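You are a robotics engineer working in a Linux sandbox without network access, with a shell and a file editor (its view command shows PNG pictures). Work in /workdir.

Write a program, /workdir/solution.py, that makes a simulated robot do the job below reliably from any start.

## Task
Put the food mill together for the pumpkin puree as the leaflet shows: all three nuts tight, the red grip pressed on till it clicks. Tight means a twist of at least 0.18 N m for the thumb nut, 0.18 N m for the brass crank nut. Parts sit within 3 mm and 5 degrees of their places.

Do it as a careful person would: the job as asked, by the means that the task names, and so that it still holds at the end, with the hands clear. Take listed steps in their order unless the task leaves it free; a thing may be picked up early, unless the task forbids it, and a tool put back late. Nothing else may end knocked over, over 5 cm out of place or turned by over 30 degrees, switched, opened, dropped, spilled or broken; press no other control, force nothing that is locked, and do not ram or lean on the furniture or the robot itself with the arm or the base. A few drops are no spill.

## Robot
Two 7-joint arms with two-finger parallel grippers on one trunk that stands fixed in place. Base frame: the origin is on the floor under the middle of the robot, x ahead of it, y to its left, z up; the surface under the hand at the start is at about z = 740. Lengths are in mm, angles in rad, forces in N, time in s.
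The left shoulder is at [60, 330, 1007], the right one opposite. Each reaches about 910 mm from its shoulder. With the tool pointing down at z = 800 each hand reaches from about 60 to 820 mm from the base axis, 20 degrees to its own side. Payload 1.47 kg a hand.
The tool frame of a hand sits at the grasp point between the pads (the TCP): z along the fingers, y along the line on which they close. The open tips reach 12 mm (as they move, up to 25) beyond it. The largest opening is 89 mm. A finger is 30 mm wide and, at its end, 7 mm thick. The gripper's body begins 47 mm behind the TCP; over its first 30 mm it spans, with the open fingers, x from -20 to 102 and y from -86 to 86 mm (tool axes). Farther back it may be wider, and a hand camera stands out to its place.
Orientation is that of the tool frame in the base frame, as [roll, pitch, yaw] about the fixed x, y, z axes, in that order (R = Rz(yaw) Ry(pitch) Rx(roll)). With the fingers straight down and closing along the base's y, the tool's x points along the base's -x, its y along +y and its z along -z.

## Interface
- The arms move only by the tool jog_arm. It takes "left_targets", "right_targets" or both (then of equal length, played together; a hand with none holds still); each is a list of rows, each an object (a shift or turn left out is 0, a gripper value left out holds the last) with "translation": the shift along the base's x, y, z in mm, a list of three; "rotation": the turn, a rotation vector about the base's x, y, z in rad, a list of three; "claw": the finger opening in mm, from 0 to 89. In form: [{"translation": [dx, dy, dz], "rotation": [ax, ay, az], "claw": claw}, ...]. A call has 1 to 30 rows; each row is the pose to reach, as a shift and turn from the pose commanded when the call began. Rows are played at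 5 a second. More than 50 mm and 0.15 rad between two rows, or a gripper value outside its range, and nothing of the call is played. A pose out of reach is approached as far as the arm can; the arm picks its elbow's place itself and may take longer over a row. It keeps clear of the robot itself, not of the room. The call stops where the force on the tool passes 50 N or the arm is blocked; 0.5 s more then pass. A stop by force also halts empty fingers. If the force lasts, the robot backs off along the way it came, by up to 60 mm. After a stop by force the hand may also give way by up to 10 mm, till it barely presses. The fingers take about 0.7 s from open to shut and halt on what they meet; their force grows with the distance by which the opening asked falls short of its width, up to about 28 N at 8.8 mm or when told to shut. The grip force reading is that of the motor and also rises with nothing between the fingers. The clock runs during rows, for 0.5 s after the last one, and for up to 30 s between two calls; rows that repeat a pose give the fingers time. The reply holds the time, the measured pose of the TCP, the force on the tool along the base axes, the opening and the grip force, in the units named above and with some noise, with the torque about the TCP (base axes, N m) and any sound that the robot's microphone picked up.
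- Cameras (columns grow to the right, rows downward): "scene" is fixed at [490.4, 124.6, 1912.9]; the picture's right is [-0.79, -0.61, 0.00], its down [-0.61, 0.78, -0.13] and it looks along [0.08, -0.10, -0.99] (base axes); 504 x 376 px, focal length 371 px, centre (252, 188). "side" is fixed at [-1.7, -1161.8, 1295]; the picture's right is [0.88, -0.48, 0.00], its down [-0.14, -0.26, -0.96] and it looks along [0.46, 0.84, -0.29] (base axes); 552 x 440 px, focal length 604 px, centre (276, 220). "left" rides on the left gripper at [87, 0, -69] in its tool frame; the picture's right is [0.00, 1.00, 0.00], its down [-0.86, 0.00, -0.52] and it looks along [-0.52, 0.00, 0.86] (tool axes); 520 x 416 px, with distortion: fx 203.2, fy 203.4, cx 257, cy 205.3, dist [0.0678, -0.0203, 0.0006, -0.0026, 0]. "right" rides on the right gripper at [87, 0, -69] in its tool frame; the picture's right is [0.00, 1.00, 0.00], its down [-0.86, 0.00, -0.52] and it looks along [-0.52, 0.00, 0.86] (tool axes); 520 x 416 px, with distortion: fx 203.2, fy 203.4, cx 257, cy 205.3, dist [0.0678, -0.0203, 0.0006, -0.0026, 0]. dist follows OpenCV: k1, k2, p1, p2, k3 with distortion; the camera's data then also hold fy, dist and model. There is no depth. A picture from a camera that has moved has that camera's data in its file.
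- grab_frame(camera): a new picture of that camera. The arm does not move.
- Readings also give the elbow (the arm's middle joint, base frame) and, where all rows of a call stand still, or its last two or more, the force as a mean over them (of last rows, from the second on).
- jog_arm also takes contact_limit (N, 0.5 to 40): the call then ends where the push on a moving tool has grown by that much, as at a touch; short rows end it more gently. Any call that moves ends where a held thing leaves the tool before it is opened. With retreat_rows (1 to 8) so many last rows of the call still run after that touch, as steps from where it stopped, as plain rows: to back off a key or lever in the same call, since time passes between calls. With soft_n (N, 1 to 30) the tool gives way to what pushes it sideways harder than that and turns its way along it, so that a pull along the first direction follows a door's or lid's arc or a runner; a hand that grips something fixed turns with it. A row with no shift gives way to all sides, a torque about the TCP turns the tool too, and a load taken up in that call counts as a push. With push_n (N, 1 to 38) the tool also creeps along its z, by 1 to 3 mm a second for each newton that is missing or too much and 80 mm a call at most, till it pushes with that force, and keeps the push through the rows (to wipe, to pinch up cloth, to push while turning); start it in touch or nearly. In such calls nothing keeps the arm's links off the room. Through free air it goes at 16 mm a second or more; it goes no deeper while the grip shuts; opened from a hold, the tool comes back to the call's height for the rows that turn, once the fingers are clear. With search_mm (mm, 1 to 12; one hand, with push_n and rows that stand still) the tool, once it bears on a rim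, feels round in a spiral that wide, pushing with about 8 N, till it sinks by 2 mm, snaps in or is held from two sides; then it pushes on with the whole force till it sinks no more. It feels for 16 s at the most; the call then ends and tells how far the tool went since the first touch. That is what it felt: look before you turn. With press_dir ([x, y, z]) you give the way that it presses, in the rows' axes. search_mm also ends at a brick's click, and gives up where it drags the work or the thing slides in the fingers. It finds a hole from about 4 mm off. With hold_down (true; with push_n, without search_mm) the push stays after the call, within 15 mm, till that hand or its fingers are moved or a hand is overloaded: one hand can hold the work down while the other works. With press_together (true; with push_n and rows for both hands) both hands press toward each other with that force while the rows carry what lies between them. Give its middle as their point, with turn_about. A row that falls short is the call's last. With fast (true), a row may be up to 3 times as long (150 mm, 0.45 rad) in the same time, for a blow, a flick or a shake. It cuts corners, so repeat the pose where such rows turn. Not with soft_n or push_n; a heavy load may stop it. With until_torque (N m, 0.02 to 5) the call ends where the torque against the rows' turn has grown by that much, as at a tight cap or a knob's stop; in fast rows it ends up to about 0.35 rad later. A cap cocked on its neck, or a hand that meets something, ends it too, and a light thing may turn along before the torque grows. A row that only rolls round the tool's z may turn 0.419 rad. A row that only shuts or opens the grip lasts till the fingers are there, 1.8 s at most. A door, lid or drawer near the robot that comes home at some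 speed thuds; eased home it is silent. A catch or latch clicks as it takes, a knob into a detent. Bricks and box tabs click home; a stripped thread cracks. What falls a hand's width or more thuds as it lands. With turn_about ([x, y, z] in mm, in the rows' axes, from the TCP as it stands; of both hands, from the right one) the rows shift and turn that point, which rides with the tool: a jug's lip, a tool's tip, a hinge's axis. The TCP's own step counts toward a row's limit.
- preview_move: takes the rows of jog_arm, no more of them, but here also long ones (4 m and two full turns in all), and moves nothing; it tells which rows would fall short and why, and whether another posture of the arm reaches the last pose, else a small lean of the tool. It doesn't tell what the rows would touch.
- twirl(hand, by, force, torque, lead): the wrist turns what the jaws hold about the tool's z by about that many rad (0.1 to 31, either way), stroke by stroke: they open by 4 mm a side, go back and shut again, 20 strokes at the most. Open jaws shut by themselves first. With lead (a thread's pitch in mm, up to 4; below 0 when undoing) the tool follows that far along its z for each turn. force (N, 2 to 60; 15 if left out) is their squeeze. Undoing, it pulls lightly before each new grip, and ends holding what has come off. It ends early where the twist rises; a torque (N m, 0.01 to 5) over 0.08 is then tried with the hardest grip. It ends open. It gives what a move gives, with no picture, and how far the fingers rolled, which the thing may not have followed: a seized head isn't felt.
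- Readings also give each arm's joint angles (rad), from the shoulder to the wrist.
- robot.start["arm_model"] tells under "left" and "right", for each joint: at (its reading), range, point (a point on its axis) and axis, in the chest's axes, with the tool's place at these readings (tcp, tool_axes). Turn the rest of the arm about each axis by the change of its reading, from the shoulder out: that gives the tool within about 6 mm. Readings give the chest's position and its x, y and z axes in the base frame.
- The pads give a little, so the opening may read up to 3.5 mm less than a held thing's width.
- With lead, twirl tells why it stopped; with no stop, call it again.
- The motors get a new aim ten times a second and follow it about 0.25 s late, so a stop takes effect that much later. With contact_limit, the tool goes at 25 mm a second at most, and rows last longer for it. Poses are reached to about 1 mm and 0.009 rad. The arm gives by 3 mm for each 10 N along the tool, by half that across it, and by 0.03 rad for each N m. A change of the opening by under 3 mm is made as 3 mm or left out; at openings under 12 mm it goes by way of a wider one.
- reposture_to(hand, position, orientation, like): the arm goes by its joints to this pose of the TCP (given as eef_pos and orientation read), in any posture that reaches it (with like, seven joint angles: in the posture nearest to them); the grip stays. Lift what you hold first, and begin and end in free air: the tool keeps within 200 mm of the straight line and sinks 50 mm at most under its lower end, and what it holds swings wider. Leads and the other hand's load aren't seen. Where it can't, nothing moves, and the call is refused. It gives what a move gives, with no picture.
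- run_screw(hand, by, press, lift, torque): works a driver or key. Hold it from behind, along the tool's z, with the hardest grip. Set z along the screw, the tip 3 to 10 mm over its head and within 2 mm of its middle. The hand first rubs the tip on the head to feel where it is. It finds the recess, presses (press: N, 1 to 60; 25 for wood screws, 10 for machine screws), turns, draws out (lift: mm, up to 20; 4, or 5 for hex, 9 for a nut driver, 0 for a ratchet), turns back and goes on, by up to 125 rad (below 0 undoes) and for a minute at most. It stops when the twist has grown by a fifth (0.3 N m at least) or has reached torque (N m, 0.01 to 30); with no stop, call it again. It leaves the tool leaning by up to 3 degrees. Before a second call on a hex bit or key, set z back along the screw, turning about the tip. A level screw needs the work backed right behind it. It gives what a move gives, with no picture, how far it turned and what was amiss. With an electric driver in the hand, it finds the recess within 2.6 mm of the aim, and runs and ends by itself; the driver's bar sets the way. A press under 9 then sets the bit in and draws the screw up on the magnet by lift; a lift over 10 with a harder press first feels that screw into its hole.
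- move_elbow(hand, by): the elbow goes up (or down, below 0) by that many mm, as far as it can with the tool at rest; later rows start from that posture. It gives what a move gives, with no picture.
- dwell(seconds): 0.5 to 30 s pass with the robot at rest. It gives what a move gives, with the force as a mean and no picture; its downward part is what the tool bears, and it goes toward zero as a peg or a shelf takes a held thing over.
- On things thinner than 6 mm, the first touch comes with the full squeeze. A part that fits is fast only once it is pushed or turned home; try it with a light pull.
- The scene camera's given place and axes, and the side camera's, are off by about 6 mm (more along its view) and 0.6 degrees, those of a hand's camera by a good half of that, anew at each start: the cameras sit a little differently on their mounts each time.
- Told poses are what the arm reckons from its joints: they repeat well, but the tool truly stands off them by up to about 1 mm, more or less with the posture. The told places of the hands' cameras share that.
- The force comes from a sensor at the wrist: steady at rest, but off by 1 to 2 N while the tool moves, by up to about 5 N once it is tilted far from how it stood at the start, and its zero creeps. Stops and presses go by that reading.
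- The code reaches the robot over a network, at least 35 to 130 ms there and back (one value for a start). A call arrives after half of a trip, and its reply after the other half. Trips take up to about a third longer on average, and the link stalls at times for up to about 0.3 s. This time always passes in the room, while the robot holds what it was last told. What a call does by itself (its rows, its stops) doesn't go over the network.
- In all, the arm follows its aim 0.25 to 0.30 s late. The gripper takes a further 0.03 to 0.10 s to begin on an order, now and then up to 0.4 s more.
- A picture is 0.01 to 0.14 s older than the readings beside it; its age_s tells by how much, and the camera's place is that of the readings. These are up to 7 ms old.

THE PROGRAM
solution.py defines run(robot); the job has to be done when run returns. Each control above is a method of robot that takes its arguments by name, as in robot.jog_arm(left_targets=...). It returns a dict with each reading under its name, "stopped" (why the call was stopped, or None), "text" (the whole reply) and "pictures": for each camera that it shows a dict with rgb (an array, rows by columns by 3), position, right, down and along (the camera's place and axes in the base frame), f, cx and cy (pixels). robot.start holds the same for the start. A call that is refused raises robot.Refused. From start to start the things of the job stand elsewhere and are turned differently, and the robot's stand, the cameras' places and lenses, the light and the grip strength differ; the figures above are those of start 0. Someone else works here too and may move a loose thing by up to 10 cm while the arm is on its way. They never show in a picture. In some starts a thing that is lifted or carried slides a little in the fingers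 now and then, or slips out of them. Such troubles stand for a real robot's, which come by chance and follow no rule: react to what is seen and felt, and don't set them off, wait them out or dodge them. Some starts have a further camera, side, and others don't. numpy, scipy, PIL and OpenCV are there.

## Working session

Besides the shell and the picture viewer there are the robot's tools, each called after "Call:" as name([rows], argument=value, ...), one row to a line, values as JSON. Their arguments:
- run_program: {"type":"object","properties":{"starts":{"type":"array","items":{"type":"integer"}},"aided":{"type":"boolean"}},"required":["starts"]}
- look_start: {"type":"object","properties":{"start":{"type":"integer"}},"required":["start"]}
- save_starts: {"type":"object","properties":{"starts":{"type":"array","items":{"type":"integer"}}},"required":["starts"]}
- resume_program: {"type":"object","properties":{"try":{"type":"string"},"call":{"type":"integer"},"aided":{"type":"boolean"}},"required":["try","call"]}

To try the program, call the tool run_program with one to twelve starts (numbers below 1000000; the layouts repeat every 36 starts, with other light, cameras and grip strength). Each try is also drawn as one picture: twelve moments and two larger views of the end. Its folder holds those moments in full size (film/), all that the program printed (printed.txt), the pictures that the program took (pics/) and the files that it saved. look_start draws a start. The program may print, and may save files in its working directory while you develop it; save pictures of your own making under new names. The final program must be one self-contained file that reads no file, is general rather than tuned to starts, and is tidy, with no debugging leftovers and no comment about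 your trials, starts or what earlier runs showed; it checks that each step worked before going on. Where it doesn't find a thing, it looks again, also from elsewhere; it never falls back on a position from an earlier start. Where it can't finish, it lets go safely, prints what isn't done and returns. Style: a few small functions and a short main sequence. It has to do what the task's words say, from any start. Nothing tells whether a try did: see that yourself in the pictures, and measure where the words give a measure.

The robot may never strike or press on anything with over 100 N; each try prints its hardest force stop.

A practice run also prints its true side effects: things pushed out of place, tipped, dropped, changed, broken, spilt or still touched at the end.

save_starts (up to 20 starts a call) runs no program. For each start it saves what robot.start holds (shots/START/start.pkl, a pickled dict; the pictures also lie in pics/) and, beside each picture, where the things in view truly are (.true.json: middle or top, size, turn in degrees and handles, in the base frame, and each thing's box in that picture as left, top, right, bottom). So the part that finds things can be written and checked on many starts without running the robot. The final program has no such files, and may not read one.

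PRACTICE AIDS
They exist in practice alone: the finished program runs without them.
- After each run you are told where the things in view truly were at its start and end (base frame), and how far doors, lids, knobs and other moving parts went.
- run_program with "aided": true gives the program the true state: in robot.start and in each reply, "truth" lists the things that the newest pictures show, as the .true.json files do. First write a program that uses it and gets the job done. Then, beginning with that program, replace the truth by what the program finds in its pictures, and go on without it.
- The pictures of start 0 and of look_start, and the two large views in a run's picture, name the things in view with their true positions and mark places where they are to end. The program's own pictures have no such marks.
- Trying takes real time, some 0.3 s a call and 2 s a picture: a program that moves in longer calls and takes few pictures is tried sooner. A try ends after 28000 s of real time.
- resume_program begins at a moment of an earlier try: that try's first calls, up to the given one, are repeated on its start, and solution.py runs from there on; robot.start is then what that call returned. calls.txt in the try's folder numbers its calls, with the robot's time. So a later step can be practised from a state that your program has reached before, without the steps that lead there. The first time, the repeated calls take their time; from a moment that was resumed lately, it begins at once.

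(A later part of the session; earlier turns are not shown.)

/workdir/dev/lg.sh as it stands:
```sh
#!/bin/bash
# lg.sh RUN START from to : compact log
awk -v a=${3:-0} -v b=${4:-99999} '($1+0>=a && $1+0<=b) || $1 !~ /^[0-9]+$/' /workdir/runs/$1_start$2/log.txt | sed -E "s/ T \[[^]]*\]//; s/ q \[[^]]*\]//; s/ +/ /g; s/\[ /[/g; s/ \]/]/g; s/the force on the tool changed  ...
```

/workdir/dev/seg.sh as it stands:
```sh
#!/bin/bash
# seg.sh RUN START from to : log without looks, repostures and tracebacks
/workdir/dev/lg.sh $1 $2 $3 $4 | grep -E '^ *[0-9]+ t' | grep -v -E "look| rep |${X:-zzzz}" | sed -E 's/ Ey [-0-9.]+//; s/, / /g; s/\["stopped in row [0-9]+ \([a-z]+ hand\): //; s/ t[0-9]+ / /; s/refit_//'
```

View /workdir/runs/036_start72/film.png

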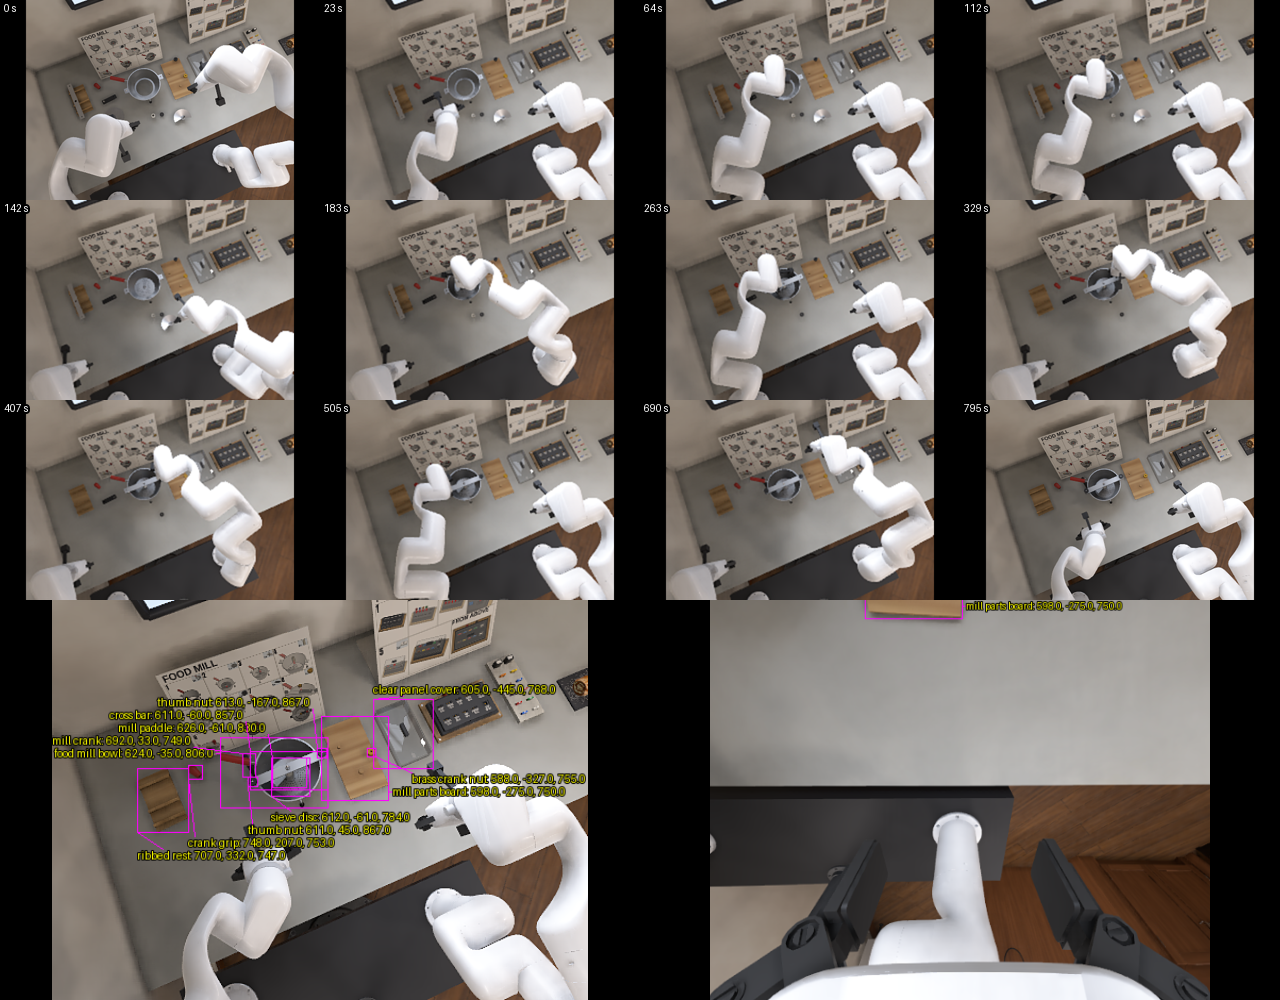

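```bash
cd /workdir && for s in 53 47 62 67 69 75 72; do echo == $s; grep -E "= caught" runs/036_start$s/log.txt | cut -c1-160; done; cat src/90_debug.py
```

```text
== 53
 168 t294 w680     = caught True first thumb nut
 298 t474 w1086     = caught True second thumb nut
 451 t701 w1570     = caught True brass nut
 666 t1007 w2353     = caught False red grip
 684 t1035 w2411     = caught False red grip
 699 t1059 w2464     = caught False red grip
 779 t1186 w2689     = caught True red grip
== 47
 231 t401 w870     = caught True first thumb nut
 370 t585 w1292     = caught True second thumb nut
 536 t828 w1802     = caught True brass nut
 746 t1118 w2552     = caught True red grip
== 62
 159 t280 w630     = caught True first thumb nut
 302 t495 w1110     = caught True second thumb nut
 508 t802 w1713     = caught True brass nut
 689 t1057 w2354     = caught True red grip
== 67
 163 t291 w659     = caught True first thumb nut
 283 t458 w1041     = caught True second thumb nut
 448 t704 w1561     = caught True brass nut
 659 t1016 w2373     = caught False red grip
 699 t1087 w2551     = caught False red grip
 733 t1145 w2726     = caught False red grip
 777 t1216 w2826     = caught True red grip
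== 69
 162 t280 w662     = caught True first thumb nut
 285 t449 w1065     = caught True second thumb nut
 477 t716 w1635     = caught True brass nut
 665 t981 w2315     = caught False red grip
 680 t1003 w2380     = caught False red grip
 692 t1019 w2417     = caught False red grip
 753 t1114 w2598     = caught True red grip
== 75
 169 t292 w681     = caught True first thumb nut
 292 t470 w1085     = caught True second thumb nut
 481 t745 w1649     = caught True brass nut
 667 t1006 w2308     = caught True red grip
== 72
 173 t302 w671     = caught True first thumb nut
 293 t473 w1061     = caught True second thumb nut


# ================================================================ debug appendix
import pickle, time, traceback
np.set_printoptions(precision=1, suppress=True, linewidth=250)
_MAXFAIL, _MAXWALL = 5, 4500
_LOG, _VIEWS, _S = open('log.txt', 'w'), open('views.pkl', 'wb'), dict(n=0, t=0, truth={}, t0=time.time(), depth=0)
_NM = {'bowl': 'food mill bowl', 'sieve disc': 'sieve disc', 'paddle': 'mill paddle', 'cross bar': 'cross bar', 'crank': 'mill crank', 'red grip': 'crank grip',
       'brass nut': 'brass crank nut', 'first thumb nut': 'thumb nut', 'second thumb nut': 'thumb nut', 'sleeve': 'bearing sleeve', 'leaflet': 'leaflet'}
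_CEN = {'bowl': (-25.5, 11, 66), 'sieve disc': (0, 0, 10.5), 'paddle': (0, 16, 54), 'cross bar': (0, 0, 3), 'crank': (33, 0, 12.5), 'red grip': (0, 0, 21), 'sleeve': (0, 0, 23.5), 'leaflet': (96, 0, 133)}


def _log(*a):
    print('%4d t%.0f w%.0f' % (_S['n'], _S['t'], time.time() - _S['t0']), ' ' * _S['depth'], *a, file=_LOG, flush=True)


def _desc(t, pose=None):
    pose = t.pose if pose is None else pose
    if pose is None:
        return t.name + ' None'
    c = apply(pose, _CEN.get(t.name, (0, 0, 7.5)))
    s = '%s %s y%.1f t%.1f' % (t.name, c, np.degrees(twist(pose)), np.degrees(tilt(pose)))
    T = _S['truth'].get(_NM[t.name])
    if T:
        x = min(T, key=lambda x: norm(c - x['centre']))
        s += ' ERR %s (y%d t%d)' % (c - x['centre'], x['yaw'], x['tilt'])
    return s


class _Proxy:
    def __init__(self, robot):
        self.r, self.start, self.Refused = robot, robot.start, robot.Refused

    def __getattr__(self, name):
        def call(**kw):
            try:
                o = getattr(self.r, name)(**kw)
            except self.Refused as e:
                _log('REFUSED', name, str(e)[:300])
                raise
            _S['n'] += 1
            if time.time() - _S['t0'] > _MAXWALL:
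                raise RuntimeError('dev guard: time')
            _S['t'] = o.get('time', _S['t'])
            if o.get('truth') and name == 'grab_frame':
                for k in {t['name'] for t in o['truth']}:
                    _S['truth'][k] = [t for t in o['truth'] if t['name'] == k]
            if name != 'grab_frame':
                h = 'left' if 'left_targets' in kw or kw.get('hand') == 'left' else 'right'
                extra = [l[:200] for l in o['text'].split('\n') if l and not l.startswith(('left_', 'right_', 'chest', 'time', 'stops so', 'left joints', 'right joints', 'truth'))]
                _log('.', h[0], len(kw.get(h + '_targets', [])) or name[:3], {k: v for k, v in kw.items() if 'targets' not in k and k not in ('press_dir', 'position', 'orientation', 'like', 'hand')} or '', np.array(o[h + '_eef_pos']), np.degrees(o[h + '_orientation']),
                     'F', o[h + '_wrist_force'], 'T', o[h + '_torque'], 'g', o[h + '_finger_gap'], 'q', np.array(o[h + '_joint angles']), 'Ey', o[h + '_elbow'][1], extra or '')
            return o
        return call


_look = Arm.look


def _look2(arm):
    v = _look(arm)
    v.n = _S['n']
    p = dict(v.lens)
    p['rgb'] = cv2.imencode('.png', p['rgb'])[1]
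    pickle.dump(dict(n=v.n, picture=p, side=arm.side, pose=arm.pose, gap=arm.gap, error=arm.camera_error, truth=dict(_S['truth']), load=arm.load and THINGS.index(arm.load),
                     poses=[t.pose for t in THINGS], mounted=[t.mounted for t in THINGS]), _VIEWS)
    _VIEWS.flush()
    _log('look', arm.side)
    return v


Arm.look = _look2


def _trace(name, after=None, before=None):
    f = globals()[name]

    def g(*a, **kw):
        if before:
            _log('>', name, before(*a, **kw))
        _S['depth'] += 1
        try:
            r = f(*a, **kw)
        except Failed as e:
            _log('FAILED in', name, e)
            if e is not _S.get('last'):
                _S['last'], _S['fails'] = e, _S.get('fails', 0) + 1
            if _S['fails'] >= _MAXFAIL or 'blocked' in str(e):
                raise RuntimeError('dev guard')
            raise
        finally:
            _S['depth'] -= 1
        if after:
            _log('=', name, after(r, *a, **kw))
        return r
    globals()[name] = g


_match = match


def match(*a):
    _S['match'] = r = _match(*a)
    return r


def _plan(r, arms, part, start, *a):
    if len(r) < 2:
        return 'none'
    return '%.2f %s lean %.0f>%.0f yaw %.0f>%.0f goal %s' % (r[0], r[1].side, *[np.degrees(f(p @ r[2] @ DOWN)) for f in (tilt, twist) for p in (start, r[3])], r[3][:3, 3])


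_trace('find', lambda r, t, *a, **k: '%.2f %s' % (r[0], _desc(t, r[1]) if r[1] is not None else t.name))
_trace('calibrate', lambda r, arm: '%s %s %s %s' % (r, arm.camera_error[:3, 3], np.degrees(rotation_vector(arm.camera_error)), _desc(BOWL)))
_trace('find_wall', lambda r, v: r)
_trace('settle', lambda r, t, v: _desc(t))
_bf = best_fit


def best_fit(*a):
    r = _bf(*a)
    _S['match'] = r[0], _S['match'][1]
    return r


_trace('refit_mill', lambda r, *a: '%s m%.2f/%d %s' % (r, *_S['match'], _desc(BOWL)))
_trace('refit_part', lambda r, t, *a: '%s m%.2f/%d %s' % (r, *_S['match'], _desc(t)))
_trace('refit_load', lambda r, arm, v, *a: 'from %s moved %s %s %s' % (_S['held'][:3, 3], (arm.held - _S['held'])[:3, 3], np.degrees(rotation_vector(arm.held @ inv(_S['held']))), _desc(arm.load)))
_rl = refit_load


def refit_load(arm, view, *a):
    _S['held'] = arm.held
    clear = view.clear.copy()
    _rl(arm, view, *a)
    clear, view.clear = view.clear, clear
    _log('  load match %.2f/%d' % _match(arm.load, arm.load.pose, [view]))
    view.clear = clear


_trace('plan_carry', _plan)
_trace('pick', lambda r, arm, part, *a: 'm%.2f gap %.1f %s' % (_S['match'][0], arm.gap, _desc(part)), lambda arm, part, *a: part.name)
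_trace('insert', lambda r, *a: '', lambda *a: '')
_trace('set_down', None, lambda *a: '')
_trace('lower', lambda r, arm, h: '%s above %.1f' % (r, arm.pose[2, 3] - h[2, 3]))
_trace('pass_rim', lambda r, arm, h: '%s above %.1f' % (r, arm.pose[2, 3] - h[2, 3]), lambda arm, h: 'above %.1f' % (arm.pose[2, 3] - h[2, 3]))
_trace('sits', lambda r, t, v: '%s %s' % (r, t.name))
_trace('assemble', lambda r, arms, t, f: 'DONE ' + t.name, lambda arms, t, f: t.name)
_trace('screw', lambda r, arm, t, *a, **k: '%s %s' % (r, t.name), lambda arm, t, arc, *a, **k: '%s arc %d pitch %.0f' % (arm.side, len(arc), np.degrees(tilt(arc[0] @ DOWN))))
_trace('set_crank', lambda *a: 'SET', lambda *a: '')
_trace('carry')
_trace('drag', None, lambda *a: '')
_trace('plan_drag', lambda r, *a: '%.2f %s lean %.0f yaw %.0f' % (r[0], r[1].side, np.degrees(tilt(r[2] @ DOWN)), np.degrees(twist(r[2] @ DOWN))))
_trace('next_carry', lambda r, *a: len(r[0]) > 1 and '%s %.2f tilt %.0f' % (r[1] is insert, r[0][0], np.degrees(tilt(r[0][3]))))
_trace('caught', lambda r, arm: '%s %s' % (r, arm.load.name), lambda arm: '')
_trace('gauge', lambda r, arm, t: _desc(arm.load, arm.pose @ arm.held))
_play, _strokes = Arm.play, strokes


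def strokes(*a):
    _S['turned'] = a[3]
    try:
        return _strokes(*a)
    finally:
        _S['turned'] = None


def _play2(arm, *a, **k):
    before, shut = arm.pose, arm.gap < 30
    r = _play(arm, *a, **k)
    if _S.get('turned') is not None and shut and arm.gap < 30:
        _S['turned'] -= rotation_vector(arm.pose @ inv(before))[2]
        tq = arm.strain[5] + np.cross(arm.pose[:3, 3] - pivot(arm.pose), arm.strain[:3])[2] / 1000
        if _S['turned'] > 36.5 or tq > 0.06 or arm.other.steadying and _S['turned'] % 6 < 0.85:
            arm.robot.grab_frame(camera=arm.side)
            T = _S['truth']
            if T:
                nut = min(T.get('thumb nut', []) + T.get('brass crank nut', []), key=lambda x: norm(x['centre'] - pivot(arm.pose)))
                _log('TQ %.2f tq %.2f gap %.1f z %.1f nut %d bowl %d %s paddle %d crank %d' % (_S['turned'], tq, arm.gap, pivot(arm.pose)[2], nut['yaw'], T['food mill bowl'][0]['yaw'], T['food mill bowl'][0]['centre'][:2], T['mill paddle'][0]['yaw'], T['mill crank'][0]['yaw']))
    return r


Arm.play = _play2
_trace('locate', None, lambda arms, t: t.name)
for _n in 'fasten_bar', 'fasten_crank', 'fasten_grip':
    _trace(_n, None, lambda *a: '')
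STEPS = [(p, f and globals()[f.__name__]) for p, f in STEPS]
_RECHECK = False
if _RECHECK:
    STEPS.insert(6, STEPS[4])
_ONLY_LOCATE = False
if _ONLY_LOCATE:
    def assemble(arms, part, fasten):
        if HOLDS[part] is NUT_HOLD:
            locate(arms, part)
            arms[0].look()
        if part is GRIP:
            raise Failed('enough')
_run = run


def run(robot):
    try:
        _run(_Proxy(robot))
    except Exception:
        _log(traceback.format_exc())
        print('CRASH', traceback.format_exc()[-300:])
    _log('END')
```

```bash
cd /workdir && for s in 53 47 62 67 69 75; do echo == $s; grep -B4 -E "= caught" runs/036_start$s/log.txt | grep -E '^ *[0-9]+ t.* (\. |= caught)' | sed -E 's/.* F \[([^]]*)\].*/(\1)/; s/^ *([0-9]+) .*= caught/\1/' | tr '\n' ' ' | sed -E 's/(nut|grip) /\1\n/g'; done; echo; W=170 dev/seg.sh 036 53 640 705
```

```text
== 53
(-2.0, 2.0, 1.1) (0.6, -3.6, -0.2) (0.5, -2.9, -0.2) 168 True first thumb nut
(0.5, 4.3, -0.4) (-3.2, -2.2, 1.9) (-2.3, 1.2, 1.5) 298 True second thumb nut
(0.2, 3.1, -2.5) (-1.0, -1.9, -2.4) (-0.5, 0.4, -2.1) 451 True brass nut
(1.6, 0.4, 0.2) (1.6, 0.2, -0.3) (1.4, 0.1, 0.6) 666 False red grip
(1.8, 0.5, 0.3) (1.8, 0.2, 0.2) (1.6, -0.1, 0.0) 684 False red grip
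(1.9, 0.7, 1.2) (2.3, -1.3, 2.2) (2.4, -0.5, 2.7) 699 False red grip
(0.9, 3.4, -0.1) (2.0, -0.6, 0.3) (1.9, 0.6, 0.1) 779 True red grip
== 47
(1.6, 2.8, -2.5) (-0.7, -3.3, -1.0) (-0.4, 0.0, -0.4) 231 True first thumb nut
(1.0, 3.8, -1.9) (-2.1, -2.2, -1.1) (0.0, 2.1, -0.7) 370 True second thumb nut
(1.1, 2.3, -3.1) (-0.5, -2.8, -2.9) (0.4, -1.0, -2.2) 536 True brass nut
(1.2, 3.7, -4.0) (1.4, -0.8, -2.5) (1.2, 1.7, -3.5) 746 True red grip
== 62
(1.8, 2.4, -1.7) (-1.4, -3.4, -0.8) (0.6, -2.6, -0.9) 159 True first thumb nut
(0.9, 3.3, -0.5) (-2.9, -2.8, 0.9) (-0.4, -0.4, -1.6) 302 True second thumb nut
(-0.5, 1.9, -0.5) (-0.5, -1.9, -0.2) (-0.9, -0.4, -0.1) 508 True brass nut
(-0.9, 2.4, 0.3) (-1.3, -0.7, 1.2) (-0.9, 0.7, 0.8) 689 True red grip
== 67
(1.3, 3.1, -1.7) (-1.0, -2.9, -0.5) (-0.1, -0.8, -0.2) 163 True first thumb nut
(-0.3, 3.3, -2.2) (-3.0, -1.9, -0.1) (-2.5, 1.3, -1.6) 283 True second thumb nut
(-0.8, 4.1, 0.3) (0.2, -1.6, -2.8) (0.2, 0.4, -0.3) 448 True brass nut
(-0.1, 0.1, -0.1) (-0.4, 0.4, -0.2) (-0.4, 0.5, 1.0) 659 False red grip
(-0.4, 0.8, -0.4) (0.5, -2.4, 0.1) (0.1, -0.5, 1.3) 699 False red grip
(-0.2, 0.3, -0.1) (-0.2, 0.6, -0.1) (-0.2, 0.2, 0.1) 733 False red grip
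(-1.7, 3.0, -0.2) (-0.1, -0.3, -0.3) (0.0, 0.7, 0.0) 777 True red grip
== 69
(-0.1, 2.8, -2.8) (-1.4, -2.8, -1.0) (0.6, -0.6, -1.5) 162 True first thumb nut
(-0.1, 2.9, -1.0) (-1.8, -2.2, -1.5) (-1.1, -0.3, -1.9) 285 True second thumb nut
(0.5, 2.9, -1.9) (0.3, -2.1, -2.3) (0.8, 0.8, -1.0) 477 True brass nut
(0.5, -0.1, 0.9) (0.3, -2.6, 1.5) (0.4, -2.3, 3.0) 665 False red grip
(0.9, -0.5, 0.4) (0.4, -2.3, 0.8) (0.2, -0.3, 0.3) 680 False red grip
(0.3, -0.9, 0.3) (0.5, -1.1, 0.5) (0.2, -1.1, 0.7) 692 False red grip
(0.0, 1.7, -0.3) (1.0, -2.1, 0.5) (0.3, 0.3, 0.5) 753 True red grip
== 75
(0.2, 2.9, -1.5) (-1.7, -3.5, -0.6) (0.7, -2.2, -0.5) 169 True first thumb nut
(0.7, 2.8, -0.4) (-1.4, -3.0, 0.6) (-0.2, -0.3, -0.2) 292 True second thumb nut
(0.2, 2.4, -1.5) (-0.2, -2.5, -2.5) (-0.2, -0.2, -2.3) 481 True brass nut
(-0.4, 1.3, 0.0) (-0.8, -2.9, 0.5) (-0.4, -0.7, 1.5) 667 True red grip

 640 . l 2 [598.6 -91. 932.2] [174.4 64.3 -169.9] F [1.3 0.5 0.1] g 28.1 
 641 . l 5 {cl: 4} [598.7 -93.4 930.6] [175. 64.6 -169.5] F [1.6 0.3 1.1] g 28.1 TOUCH
 642 . l 12 {'push_n': 4} [598.8 -93.7 930.4] [175.4 64.8 -169.2] F [2.2 -0.5 3.5] g 28.1 
 643 . l 2 [598.8 -82.1 932.7] [174.8 64.1 -169.2] F [1.5 0.3 -0.4] g 28.1 
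 644 . l 5 {cl: 4} [598.7 -84.4 930.8] [174.5 64.3 -170.] F [1.7 -0.4 1.2] g 28.1 TOUCH
 645 . l 12 {'push_n': 4} [599. -84.7 930.6] [175.2 64.6 -169.2] F [1.5 0.3 2.8] g 28.1 
 646 . l 2 [600.6 -86.3 932.9] [174.9 64.4 -169.5] F [1.8 0.4 -0.1] g 28.1 
 647 . l 5 {cl: 4} [602. -88.2 930.4] [174.3 64.4 -170.1] F [2.1 0.3 1.3] g 28.1 TOUCH
 648 . l 12 {'push_n': 4} [601.7 -88.7 930.3] [174.6 64.5 -169.9] F [1.8 0.0 3.2] g 28.1 
 649 . l 2 [596.4 -87. 932.9] [174.2 64.3 -170.2] F [1.7 0.4 0.1] g 28.1 
 650 . l 5 {cl: 4} [596.4 -88.7 930.7] [174.9 64.6 -169.1] F [1.7 0.3 0.7] g 28.1 TOUCH
 651 . l 12 {'push_n': 4} [597. -88.9 930.4] [175.2 64.8 -168.8] F [1.4 0.9 4.4] g 28.1 
 652 . l 2 [600.5 -90.8 933.2] [174.6 64.1 -169.4] F [1.3 0.1 0.2] g 28.1 
 653 . l 5 {cl: 4} [601.5 -93.3 930.6] [175.5 64.4 -169.3] F [1.7 -0.2 0.9] g 28.1 TOUCH
 654 . l 12 {'push_n': 4} [601.3 -93.8 930.4] [175.8 64.6 -169.1] F [1.7 -0.5 4.3] g 28.1 
 655 . l 2 [596.1 -91.5 933.5] [174. 64. -170.2] F [1.8 0.5 0.0] g 28.1 
 656 . l 5 {cl: 4} [596.2 -93.1 930.3] [174.8 64.8 -169.6] F [1.7 0.1 1.2] g 28.1 TOUCH
 657 . l 12 {'push_n': 4} [596.3 -93.2 930.4] [175.2 65. -169.2] F [1.6 0.3 4.3] g 28.1 
 658 . l 2 [600.1 -82.2 932.9] [174.5 64.3 -169.9] F [0.7 0.4 0.2] g 28.1 
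 659 . l 5 {cl: 4} [601.5 -83.7 930.7] [175.4 64.6 -169.2] F [1.8 0.0 1.2] g 28.1 TOUCH
 660 . l 12 {'push_n': 4} [601. -84.6 930.4] [175.9 64.8 -168.7] F [1.6 -0.1 4.3] g 28.1 
 661 . l 2 [596.5 -81.5 933.7] [174.2 64.3 -169.9] F [1.3 0.3 0.1] g 28.1 
 662 . l 5 {cl: 4} [596.4 -83.7 925.6] [174.3 64.3 -169.8] F [1.5 0.4 0.1] g 28.1 
 662 = pass_rim True above 5.3
 663 . l 8 {cl: 4} [595.9 -84.7 916.2] [174.5 64.4 -170.2] F [1.8 0.5 1.3] g 28.1 TOUCH
 663 = lower True above -4.1
 663 > caught 
 664 . l 3 [595.8 -87.5 917.6] [174.4 64.4 -170.2] F [1.6 0.4 0.2] g 28.1 
 665 . l 3 [595.9 -82.3 917.6] [174.5 64.4 -170.2] F [1.6 0.2 -0.3] g 28.1 
 666 . l 3 [595.8 -84.4 916.6] [174.5 64.4 -170.2] F [1.4 0.1 0.6] g 28.1 
 666 = caught False red grip
 667 . l 4 [595.9 -84.2 953.3] [174.5 64.4 -170.1] F [1.4 0.2 0.1] g 28.1 
 668 = load from [33. -1.1 35.9] moved [0.3 0.1 0.] [0. 0. -0.1] red grip [613.2 -78.7 928.7] y60.4 t0.1 ERR [4.2 1.3 -2.3] (y173 t8)
 668 load match 0.63/69
 668 = mill True m0.48/234 bowl [625.5 10. 806.] y-89.5 t0.0 ERR [-0.5 2. -0.] (y-89 t0)
 668 = part True m0.57/126 crank [616.8 -48.8 875.] y-86.5 t0.3 ERR [-2.2 1.2 -0.] (y-82 t2)
 669 . l 9 {cl: 4} [601.9 -88.4 940.5] [174.5 64.4 -167.2] F [1.8 -0.1 0.3] g 28.1 
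 670 = load from [33.3 -1. 36.] moved [-0.4 -0.1 0.2] [0. -0.1 -0.2] red grip [619.3 -81.9 916.2] y63.3 t0.3 ERR [4.3 2.1 -1.8] (y176 t8)
 670 load match 0.52/70
 670 = mill True m0.43/214 bowl [625.4 10.3 806.] y-89.6 t0.0 ERR [-0.6 2.3 -0.] (y-89 t0)
 670 = part True m0.43/125 crank [616.5 -49.5 874.8] y-86.2 t0.5 ERR [-2.5 0.5 -0.2] (y-82 t2)
 671 . l 2 [601.1 -89.5 940.] [173.4 64.5 -167.4] F [1.3 0.6 0.0] g 28.1 
 672 . l 9 {cl: 4} [601.4 -90.6 930.7] [174.5 64.4 -166.4] F [1.3 0.0 1.2] g 28.1 TOUCH
 672 > pass_rim above 10.4
 673 . l 2 [602. -88.4 933.3] [174.4 64.3 -167.1] F [1.2 0.4 0.2] g 28.1 
 674 . l 5 {cl: 4} [601.4 -90.6 930.3] [174.2 64.8 -167.2] F [1.8 0.4 1.2] g 28.1 TOUCH
 675 . l 12 {'push_n': 4} [601.8 -91.8 930.3] [174.7 64.9 -166.8] F [1.6 -0.4 3.8] g 28.1 
 676 . l 2 [601.7 -92.3 932.3] [173.9 64.2 -167.5] F [1.5 0.2 0.2] g 28.1 
 677 . l 5 {cl: 4} [601.6 -95.2 930.2] [173.5 64.7 -167.5] F [2.2 0.1 1.0] g 28.1 TOUCH
 678 . l 12 {'push_n': 4} [602.2 -95.8 930.2] [173.7 64.9 -167.3] F [1.6 -0.4 3.9] g 28.1 
 679 . l 2 [600.9 -84.6 932.7] [174.1 63.8 -167.] F [1.7 0.7 0.1] g 28.1 
 680 . l 5 {cl: 4} [600.8 -84.6 926.1] [173.3 64.5 -167.7] F [1.8 0.1 0.4] g 28.1 
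 680 = pass_rim True above 5.8
 681 . l 8 {cl: 4} [601.7 -86.7 915.9] [175. 64.7 -166.3] F [1.7 -0.2 0.9] g 28.1 TOUCH
 681 = lower True above -4.4
 681 > caught 
 682 . l 3 [601.5 -89.6 917.2] [175. 64.6 -166.3] F [1.8 0.5 0.3] g 28.1 
 683 . l 3 [601.8 -84.7 917.] [175. 64.6 -166.3] F [1.8 0.2 0.2] g 28.1 
 684 . l 3 [601.5 -86.8 917.2] [175. 64.6 -166.3] F [1.6 -0.1 0.0] g 28.1 
 684 = caught False red grip
 685 . l 4 [602.4 -86.4 953.2] [175. 64.6 -166.2] F [1.9 0.3 -0.3] g 28.1 
 686 = load from [32.9 -1.1 36.2] moved [0.1 -0.1 -0.] [0. 0. -0.] red grip [619.7 -79.9 928.8] y63.8 t0.5 ERR [3.7 2.1 -2.2] (y176 t8)
 686 load match 0.60/70
 686 = mill True m0.46/238 bowl [625.8 10. 806.] y-89.5 t0.0 ERR [-0.2 2. -0.] (y-89 t0)
 686 = part True m0.49/126 crank [620.1 -48.3 875.1] y-81.9 t0.5 ERR [-1.9 0.7 0.1] (y-78 t2)
 687 . l 9 {cl: 4} [607.8 -89.4 940.] [173.8 64.2 -163.1] F [1.8 0.2 0.2] g 28.1 
 688 = load from [33. -1.1 36.2] moved [-0.1 -0.2 0.1] [0.1 0. -0.5] red grip [624.5 -81.4 915.6] y68.2 t0.5 ERR [4.5 1.6 -1.4] (y-179 t8)
 688 load match 0.59/68
 688 = mill True m0.41/212 bowl [625.4 10. 806.] y-89.5 t0.0 ERR [-0.6 2. -0.] (y-89 t0)
 688 = part True m0.41/125 crank [619.5 -49.5 875.] y-81.9 t0.6 ERR [-2.5 -0.5 -0.] (y-78 t2)
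 689 . l 2 [607.8 -90.4 939.8] [172.7 64.4 -164.1] F [1.7 0.3 0.0] g 28.1 
 690 . l 9 {cl: 4} [607.7 -91.3 931.] [173.6 64.7 -163.5] F [2.0 -0.2 1.8] g 28.1 TOUCH
 690 > pass_rim above 10.7
 691 . l 2 [607.6 -89.4 934.5] [172.2 63.9 -164.7] F [1.7 0.7 -0.5] g 28.1 
 692 . l 6 {cl: 4} [607.8 -90.8 931.1] [172.7 64.2 -164.4] F [1.6 -0.5 1.6] g 28.1 TOUCH
 693 . l 12 {'push_n': 4} [607.6 -91. 930.7] [173. 64.5 -164.1] F [2.0 -1.4 3.4] g 28.1 
 694 . l 2 [608. -94.9 933.1] [172. 63.9 -164.4] F [1.8 0.7 -0.2] g 28.1 
 695 . l 5 {cl: 4} [608.5 -95.1 926.5] [172.4 64.4 -164.5] F [1.7 0.0 0.2] g 28.1 
 695 = pass_rim True above 6.2
 696 . l 9 {cl: 4} [608.3 -96.3 915.3] [173. 64.6 -164.1] F [2.0 -0.8 3.4] g 28.1 
 696 = lower True above -5.0
 696 > caught 
 697 . l 3 [608.8 -97.5 915.4] [173.3 64.3 -163.6] F [1.9 0.7 1.2] g 28.1 
 698 . l 3 [608.4 -94. 916.3] [173.8 64.4 -163.3] F [2.3 -1.3 2.2] g 28.1 
 699 . l 3 [608.6 -95.6 915.4] [173.5 64.4 -163.5] F [2.4 -0.5 2.7] g 28.1 
 699 = caught False red grip
 700 . l 4 [608.2 -95.5 953.5] [173.5 64.3 -163.4] F [1.5 0.1 0.1] g 28.1 
 700 FAILED in insert the red grip does not go onto its seat
 700 FAILED in carry the red grip does not go onto its seat
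 700 > set_down 
 701 . l 2 [608.4 -95.2 966.2] [173.4 64.3 -163.5] F [1.4 0.0 -0.3] g 28.1 
 705 . l 3 [703.9 231.1 798.4] [166.7 -18.4 108.5] F [1.6 -0.1 -0.2] g 28.1 
```

```bash
cd /workdir && for a in "53 590 640" "67 600 660" "69 620 666"; do echo == $a; W=190 dev/seg.sh 036 $a | grep -E '= (find|settle|plan_carry|pick|load|part|lower|caught|next)|load match|> pass'; done
```

```text
== 53 590 640
 602 = part True m0.61/59 brass nut [616.6 -17.2 879.4] y-89.0 t0.1 ERR [1.6 1.8 -1.6] (y107 t2)
 614 = part True m0.57/247 crank [615.9 -50.2 874.9] y-88.6 t0.8 ERR [0.9 -0.2 -0.1] (y-89 t1)
 621 = find 0.59 red grip [703.5 255.3 750.7] y-15.7 t81.0 ERR [0.5 3.3 -2.3] (y52 t84)
 621 = settle red grip [703.3 255.3 752.1] y-15.2 t83.0 ERR [0.3 3.3 -0.9] (y52 t84)
 621 = plan_carry 3.76 left lean 17>72 yaw 109>-164 goal [616.6 -83.4 875.]
 621 = next_carry True 3.76 tilt 0
 626 = pick m0.54 gap 28.1 red grip [703.5 254.4 753.] y-15.6 t83.0 ERR [0.5 2.4 -0.] (y52 t84)
 632 = load from [34. -0.1 30.7] moved [-0.5 -0.1 4.9] [0.4 -7. -1.] red grip [618.1 -82.1 932.3] y60.9 t7.1 ERR [3.1 1.9 -1.7] (y174 t1)
 632 load match 0.57/68
 632 = part True m0.58/127 crank [616.1 -48.3 874.4] y-89.1 t0.7 ERR [1.1 1.7 -0.6] (y-89 t1)
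 634 = load from [33.6 -0.2 35.5] moved [-0.5 -0.9 0.4] [0.2 -0.1 -1.4] red grip [616.9 -81.8 916.4] y61.7 t1.3 ERR [3.9 1.2 -1.6] (y174 t8)
 634 load match 0.55/67
 634 = part True m0.57/125 crank [615.7 -48.5 874.4] y-89.3 t0.6 ERR [0.7 1.5 -0.6] (y-89 t1)
 636 > pass_rim above 10.8
== 67 600 660
 609 = part True m0.63/246 crank [627.7 -51.1 875.6] y-88.0 t0.6 ERR [-0.3 -0.1 0.6] (y-88 t1)
 616 = find 0.60 red grip [651.7 206. 759.9] y-6.5 t2.4 ERR [-0.3 -1. -1.1] (y-85 t0)
 616 = settle red grip [651.5 205.8 761.] y-6.6 t0.0 ERR [-0.5 -1.2 0.] (y-85 t0)
 616 = plan_carry 0.56 left lean 8>8 yaw -7>-58 goal [628.8 -84.2 875.]
 616 = next_carry True 0.56 tilt 0
 621 = pick m0.49 gap 27.6 red grip [651.7 205.8 761.] y-6.6 t0.0 ERR [-0.3 -1.2 0.] (y-85 t0)
 625 = load from [-4.6 0.3 46.2] moved [3.3 0.2 0.2] [0.2 -0.2 0.1] red grip [629.8 -88. 934.2] y-58.3 t0.4 ERR [0.8 -4. 0.2] (y-137 t0)
 625 load match 0.46/47
 625 = part True m0.41/80 crank [627.7 -52.6 875.9] y-87.3 t0.3 ERR [-0.3 -1.6 0.9] (y-88 t1)
 627 = load from [-1.4 0.5 46.4] moved [0.5 0.2 -0.] [0.1 0.3 0.1] red grip [629.1 -85.5 915.4] y-57.4 t0.2 ERR [1.1 -3.5 0.4] (y-136 t0)
 627 load match 0.50/49
 627 = part True m0.41/59 crank [628.1 -52.8 875.9] y-87.6 t0.2 ERR [0.1 -1.8 0.9] (y-88 t1)
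 629 > pass_rim above 11.3
 656 = lower True above -2.8
 659 = caught False red grip
== 69 620 666
 624 = part True m0.65/60 brass nut [607.2 -11.8 878.8] y-93.4 t0.1 ERR [-0.8 -0.8 -1.2] (y135 t2)
 634 = part True m0.58/247 crank [607. -42.6 875.3] y-90.4 t1.1 ERR [-1. -0.6 0.3] (y-90 t1)
 641 = find 0.58 red grip [781.9 260. 752.6] y4.1 t89.5 ERR [-0.1 -0. -0.4] (y2 t83)
 641 = settle red grip [782. 259.9 752.5] y4.8 t83.0 ERR [-0. -0.1 -0.5] (y2 t83)
 641 = plan_carry 2.66 left lean 35>48 yaw 3>105 goal [606.7 -75.9 875.]
 641 = next_carry True 2.66 tilt 0
 646 = pick m0.47 gap 27.9 red grip [782.1 259.8 752.2] y4.7 t83.0 ERR [0.1 -0.2 -0.8] (y2 t83)
 651 = load from [25.3 -0.7 43.7] moved [7.6 0.2 -6.5] [-0.3 13.5 0.4] red grip [605.6 -70.3 932.3] y104.6 t13.4 ERR [-1.4 2.7 -1.7] (y106 t1)
 651 load match 0.50/68
 651 = part False m0.26/112 crank [606.4 -43.2 875.3] y-89.5 t1.1 ERR [-1.6 -1.2 0.3] (y-90 t1)
 653 = load from [32.9 -0.4 37.3] moved [0.2 -0.5 -0.1] [0.2 0.1 -1.2] red grip [606.2 -76.3 915.3] y105.8 t1.2 ERR [-0.8 2.7 -2.7] (y107 t13)
 653 load match 0.52/69
 653 = part False m0.34/62 crank [606.9 -44.6 875.3] y-89.6 t1.1 ERR [-1.1 -2.6 0.3] (y-90 t1)
 655 > pass_rim above 10.7
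 662 = lower True above -4.8
 665 = caught False red grip
```

```bash
cd /workdir && cat src/60_look.py
```

```text
# ---------------------------------------------------------------- looking round

FLAT = (20, 20, 0.01, 1e-5, 1e-5, 0.3)
NUDGES = np.array([shift(x, y) @ turn(z=yaw / 50) for x, y, yaw in product(range(-18, 19, 2), range(-18, 19, 2), range(-8, 9))])
TURNS = np.array([turn(z=yaw) for yaw in around(240)])


def nearest(arms, place):
    return min(arms, key=lambda arm: norm(arm.shoulder - place))


def overview(arms, attempt=0):
    """Views of the whole table, from other places at each attempt."""
    views = []
    for arm in arms:
        for x, y in (400, 300), (670, 320), (680, 150), (480, 70):
            place = np.array([x + 25 * sin(2 * attempt), (y - 40 * sin(attempt) ** 2) * np.sign(arm.shoulder[1]), 1000])
            arm.travel(hand_pose(place, 0, 0.3 + x / 3000), 89)
            views.append(arm.look())
    return views


def close_views(arm, place, way=0, low=False):
    """Two views from above of what lies at this place, set apart across this heading."""
    views, height = [], 820 if low else max([930] + [thing.place[2] + 75 for thing in known() if thing.mounted])
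    sides = place[:2] - (70, 0) + np.outer((-1, 1), (-sin(way), cos(way))) * (50 if low else 80)
    for x, y in sorted(sides, key=lambda side: norm(side - arm.pose[:2, 3])):
        ahead = np.clip(x, 400, 750)
        pose = hand_pose((ahead, min(y, arm.wall - 135), height), 0, np.clip(0.45 + (x - ahead) / 280, 0, 0.75))
        lack = Ground(known()).overlaps(apply(pose, np.vstack(hand_points(89))))[-1]
        arm.travel(shift(z=max(lack + 15, 0)) @ pose, 89)
        views.append(arm.look())
    return views


def calibrate(arm):
    """Corrects the arm's camera, and the bowl's pose, by three views of the bowl."""
    toward = (BOWL.place - arm.shoulder)[:2]
    place, views, results = (*arm.shoulder[:2] + toward * min(1, 640 / norm(toward)), 965), [], []
    for roll in -1.7, 0, 1.7:
        arm.travel(hand_pose(place, heading(toward) + roll), 89)
        views.append(arm.look())
    for depth in range(-10, 11, 5):
        arm.camera_error = shift(z=depth)
        pose = fit(BOWL, BOWL.pose, views, slack=FLAT, reaches=(10, 8, 6, 5, 4, 3, 2, 2), calibrate=arm)
        results.append((match(BOWL, pose, views)[0], pose, arm.camera_error))
    share, BOWL.pose, arm.camera_error = max(results, key=lambda result: result[0])
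    return share > 0.45


def find_wall(views):
    """The y of the wall on the left: its foot is a dark line all along the table."""
    x, y = np.meshgrid(np.arange(420, 950, 6), np.arange(400, 900, 3))
    dips, across = [], np.ones((21, 1))
    for view in views:
        pixels = view.project(np.dstack([x, y, 0 * x + TABLE]))
        light = np.log(sample(view.image.mean(2), pixels) + 15)
        seen = cv2.erode(sample(view.clear, pixels, cv2.INTER_NEAREST), across)
        dips.append(np.ma.masked_where(seen == 0, cv2.morphologyEx(light, cv2.MORPH_BLACKHAT, across)))
    dips = np.ma.hstack(dips)
    darkness = np.ma.median(dips, axis=1).filled(0) * (dips.count(1) > 40)
    return y[darkness.argmax(), 0] if darkness.max() > 0.15 else None


def find_fixtures(arms):
    """Finds the wall, the bowl and the leaflets and corrects the cameras; gives the views of the table."""
    for attempt in range(3):
        views, BOWL.pose = overview(arms, attempt), None
        share, BOWL.pose = find(BOWL, Sweep(views, TABLE_AREA), [], 3, FLAT)
        if share and all(calibrate(arm) for arm in arms[::-1]):
            break
    else:
        raise Failed('the bowl was not found')
    wall = find_wall([view for view in views if view.eye[1] > 0])
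    for arm in arms:
        arm.wall = wall or arm.wall
    for leaflet in LEAFLETS:
        share, pose = find(leaflet, Sweep(views, LEAFLET_AREA, known()), known(), 2, FLAT)
        leaflet.pose = pose if share > 0.35 else None
    return views


def find_parts(views, first=None, wrong=()):
    """Finds all loose parts anew, beginning with first, which is not at any of the wrong places."""
    loose = sorted((part for part in PARTS if not part.mounted), key=lambda part: part is not first)
    sweep = Sweep(views, TABLE_AREA, known(*loose))
    for part in loose:
        part.pose = None
    for part in loose:
        share, pose = find(part, sweep, known(), 12 if part in (PADDLE, SLEEVE, first) else 5,
                           wrong=wrong if part is first else ())
        part.pose = pose if share > (0.05 if part is first else 0.2) else None


def find_near(part, pose, reach, views):
    place = apply(pose, part.middle)[:2]
    return find(part, Sweep(views, (place - reach, place + reach), known()), known(), hints=[pose])


def settle(part, views):
    """Sets the part's pose upright, lying or overturned, if it is nearly so and the views agree with that about as well."""
    others, lean = known(part), tilt(part.pose)
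    tip = min((tip for tip in radians(part.tips) if abs(sin(2 * tip)) < 0.3), key=lambda tip: abs(tip - lean))
    if abs(tip - lean) < 0.55:
        pose = about(part.place, turn(*unit(np.cross(UP, part.pose[:3, 2])) * (tip - lean))) @ part.pose
        lowered = shift(z=TABLE - apply(pose, part.points)[:, 2].min()) @ pose
        share, pose = best_fit(part, [pose, lowered], views, others, (5, 5, 5, 1e-4, 1e-4, 0.2))
        if share > match(part, part.pose, views, others)[0] - (0.12 if tip and abs(tip - lean) < 0.2 else 0.04):
            part.pose = pose
    part.pose = on_table(part, part.pose)


def locate(arms, part):
    """Finds a loose part from close by, searching the table again where it is not there; gives the close views."""
    wrong = []
    for attempt in range(5):
        if part.pose is None:
            find_parts(overview(arms, attempt + 1), part, wrong)
        if part.pose is not None:
            place, pose, part.pose = part.place, part.pose, None
            arm = nearest(arms, place)
            views = close_views(arm, place, attempt)
            share, pose = find_near(part, pose, 125, views)
            if HOLDS[part] is NUT_HOLD and share > 0.15 and (share < 0.45 or tilt(pose) > 0.15 or part.fallen):
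                views += close_views(arm, pose[:3, 3], heading(pose[:3, 2]), low=True)      # its collar shows edge-on
                share, pose = find_near(part, pose, 30, views)
            if share > 0.34 - 0.03 * attempt:
                part.pose = pose
                settle(part, views)
                return views
            if share < 0.2:
                wrong.append(place)
    raise Failed(f'the {part.name} was not found')


def refit_loose(arm, part, views):
    """Takes a last look, from right before the part, to update its pose and make sure of it."""
    view, others = arm.look(), known(part)
    own = [earlier for earlier in views if earlier.arm is arm]      # the two arms differ a little on where things are
    lean = 1e-4 if min(abs(tilt(part.pose) - radians(part.tips))) < 0.002 else 0.1
    pose = fit(part, part.pose, [view, *own], others, (3, 3, 2 if own else 0.3, lean, lean, 0.1))
    if match(part, pose, [view], others)[0] < 0.2:
        raise Failed(f'the {part.name} is not where it was')
    part.pose = on_table(part, pose)


def move(thing, pose):
    """Gives the thing a new pose, and takes its riders along."""
    change = pose @ inv(thing.pose)
    for member in thing, *thing.riders:
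        member.pose = change @ member.pose


def locate_mill(arms):
    """Finds the bowl again, in case it was moved; gives close views of it."""
    for attempt in range(4):
        views = close_views(nearest(arms, BOWL.place), BOWL.place, attempt)
        if refit_mill(views, 0.45 - 0.04 * attempt):
            return views
        share, pose = find(BOWL, Sweep(overview(arms, attempt), TABLE_AREA), [], 3, FLAT)
        if share > 0.2:
            move(BOWL, pose)
    raise Failed('the bowl was not found')


def refit_mill(views, least=0.3):
    """Updates the mill's pose, which may have been nudged; tells whether the views bear it out."""
    others = known(BOWL, *BOWL.riders)
    if match(BOWL, BOWL.pose, views, others)[1] < 100:
        return True
    starts = likeliest(BOWL, BOWL.pose, views, others, about(BOWL.pose[:3, 3], NUDGES), 3)
    share, pose = best_fit(BOWL, [BOWL.pose, *starts], views, others, (3, 3, 0.01, 1e-5, 1e-5, 0.03))
    if share > least:
        move(BOWL, pose)
    return share > least


def refit_part(part, views):
    """Updates the pose of a part in the mill, which may have turned, dipped or gone down; tells whether it shows there."""
    seat, dips = SEATS[part], (0, 0.1) if part is CRANK and not BRASS_NUT.done else (0,)
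    starts = [part.pose] if part is PADDLE else [shift(z=-down) @ seat.pose for down in {0, seat.travel}]
    if part is CRANK or part is PADDLE and len(views) > 1:
        level = shift(*seat.pose[:3, 3]) @ turn(z=twist(part.pose))
        for dip in dips:
            starts += [level @ turn(y=dip), *likeliest(part, level @ turn(y=dip), views, (), about(level[:3, 3], TURNS), 3)]
    share, pose = best_fit(part, starts, views, known(part, *part.riders), (1, 1, 0.4 + seat.travel / 5, 0.01, 0.01, 0.02))
    if share < (0.35 if part is CRANK else 0.25):
        return False
    move(part, pose)
    return True


def inspect(arm, *parts):
    """Takes a look to update the poses of the mill and of these parts in it."""
    view = arm.look()
    if not refit_mill([view]):
        raise Failed('the bowl is not where it was')
    for part in parts:
        if not refit_part(part, [view]):
            raise Failed(f'the {part.name} is not in its place')


def refit_load(arm, view, gauged=False):
    """Updates how the part lies in the fingers, where it may have slid or swung, and takes it out of the view.

    A height that was gauged by touch is kept, for the picture tells little along its line of sight.
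    """
    part, pads, results = arm.load, arm.pose @ shift(z=15), []
    for index, (slide, swing) in enumerate([(0, 0), *product((0, 4, 8), (0, -0.2, 0.2))]):
        start = shift(z=-slide) @ pads @ turn(y=swing) @ inv(pads) @ part.pose
        slack = (2, 0.7, 1, 0.03, 0.1, 0.03) if index else (2, 0.7, 0.4, 0.015, 0.015, 0.03)
        pose = fit(part, start, [view], slack=slack, axes=arm.pose[:3, :3], reaches=(6, 5, 4, 3, 2, 2))
        results.append((match(part, pose, [view])[0] - 0.06 * bool(index), pose))
    pose = max(results, key=lambda result: result[0])[1]
    sight = unit(part.place - view.eye)
    part.pose = shift(*gauged * sight * (part.pose - pose)[2, 3] / min(sight[2], -0.3)) @ pose
    arm.held = inv(arm.pose) @ part.pose
    view.blank(view.clear, part)
```

```bash
cd /workdir && export OMP_NUM_THREADS=1 && cat dev/lib.py && grep -n "GRIP" src/20_shapes.py && python dev/v2.py 036:53:632:GRIP:120 036:53:634:GRIP:120 036:67:625:GRIP:140 036:67:627:GRIP:140 036:69:651:GRIP:120 036:69:653:GRIP:120
```

```text
import sys,glob,pickle,time,types
sys.path.insert(0,'/workdir/dev')
exec(''.join(open(f).read() for f in sorted(glob.glob('/workdir/src/[1-8]*.py'))))
np.set_printoptions(precision=2,suppress=True,linewidth=200)
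from truth import things
def fake(): return types.SimpleNamespace(camera_error=np.eye(4),gap=89,pose=None)
class FA:
    def __init__(s): s.camera_error=np.eye(4); s.gap=89
def load(f,gap=None):
    S=pickle.load(open(f,'rb')); A={'left':FA(),'right':FA()}; V={}
    for k,p in S.items():
        if p['cam'] not in A: continue
        a=A[p['cam']]; a.pose=shift(*p['pose'][0]); a.pose[:3,:3]=p['pose'][1]; a.gap=p.get('gap',(gap or {}).get(k,89))
        V[k]=View(p,a)
    return V,A
def overlay(v,items,size=None,out=400,others=(),full=False):
    us=[v.project(apply(M,shown_edges(t,M,v,[o for o in others if o is not t])[:,:3])) for t,M in items]; u=np.vstack(us)
    im=v.lens['rgb'][...,::-1].copy()
    if full:
        s=full; A=np.array([[s,0,(s-1)/2],[0,s,(s-1)/2]],float); sz=(int(520*s),int(416*s))
        im[(v.clear==0)&(cv2.dilate(v.clear,np.ones((3,3)))>0)]=(255,0,0)
    else:
        c=v.project(apply(items[0][1],items[0][0].middle)); size=size or (np.abs(u-c).max()*2+16 if len(u) else 60); s=out/size; sz=(out,out)
        A=np.array([[s,0,out/2-c[0]*s],[0,s,out/2-c[1]*s]])
    im=cv2.warpAffine(im,A,sz,flags=cv2.INTER_CUBIC)
    for q in u*s+A[:,2]: cv2.circle(im,tuple(np.round(q*8).astype(int)),6 if full else 9,(0,255,0),-1,cv2.LINE_AA,3)
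    return im
def sheet(ims,cols,name='a'):
    ims=list(ims)+[ims[0]*0]*(-len(ims)%cols)
    cv2.imwrite(f'/workdir/v/{name}.png',np.vstack([np.hstack(ims[i:i+cols]) for i in range(0,len(ims),cols)]))
def true_bowl(s):
    t=[t for t in things(s) if t['name']=='food mill bowl'][0]
    return shift(*t['centre'][:2],740)@turn(z=radians(t['yaw']))@shift(25.5,-11)
def show(M): return '%s rv%s'%(M[:3,3],np.degrees(rotation_vector(M)))
def views_of(run,s,ns=None):
    """views from a run's views.pkl: dict n -> View (with .rec)"""
    f=open(f'/workdir/runs/{run}_start{s}/views.pkl','rb'); V={}; A={'left':FA(),'right':FA()}
    while True:
        try: r=pickle.load(f)
        except EOFError: break
        if ns is not None and r['n'] not in ns: continue
        p=dict(r['picture']); p['rgb']=cv2.imdecode(p['rgb'],1); a=FA(); a.pose=r['pose']; a.gap=r['gap']; a.camera_error=r['error']
        v=View(p,a); v.rec=r; V[r['n']]=v
    return V
def restore(v):
    for t,p,m in zip(THINGS,v.rec['poses'],v.rec['mounted']): t.pose,t.mounted=p,m
148:        return [part for part in (PARTS if self is BOWL else [GRIP]) if part.mounted]
151:        edges, fixed = super().outline(pose, eye), BAR if self is BOWL else GRIP
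190:GRIP = Thing('red grip', [Round((0, 14, 33, 42), (8.8, 10.7, 13.8, 10.5)), bore((0, 20), 4)], (0, 0, 24), 'red', rests=(0, 83), spills=(180,))
195:PARTS = DISC, PADDLE, BAR, CRANK, GRIP, BRASS_NUT, *THUMB_NUTS, SLEEVE
```

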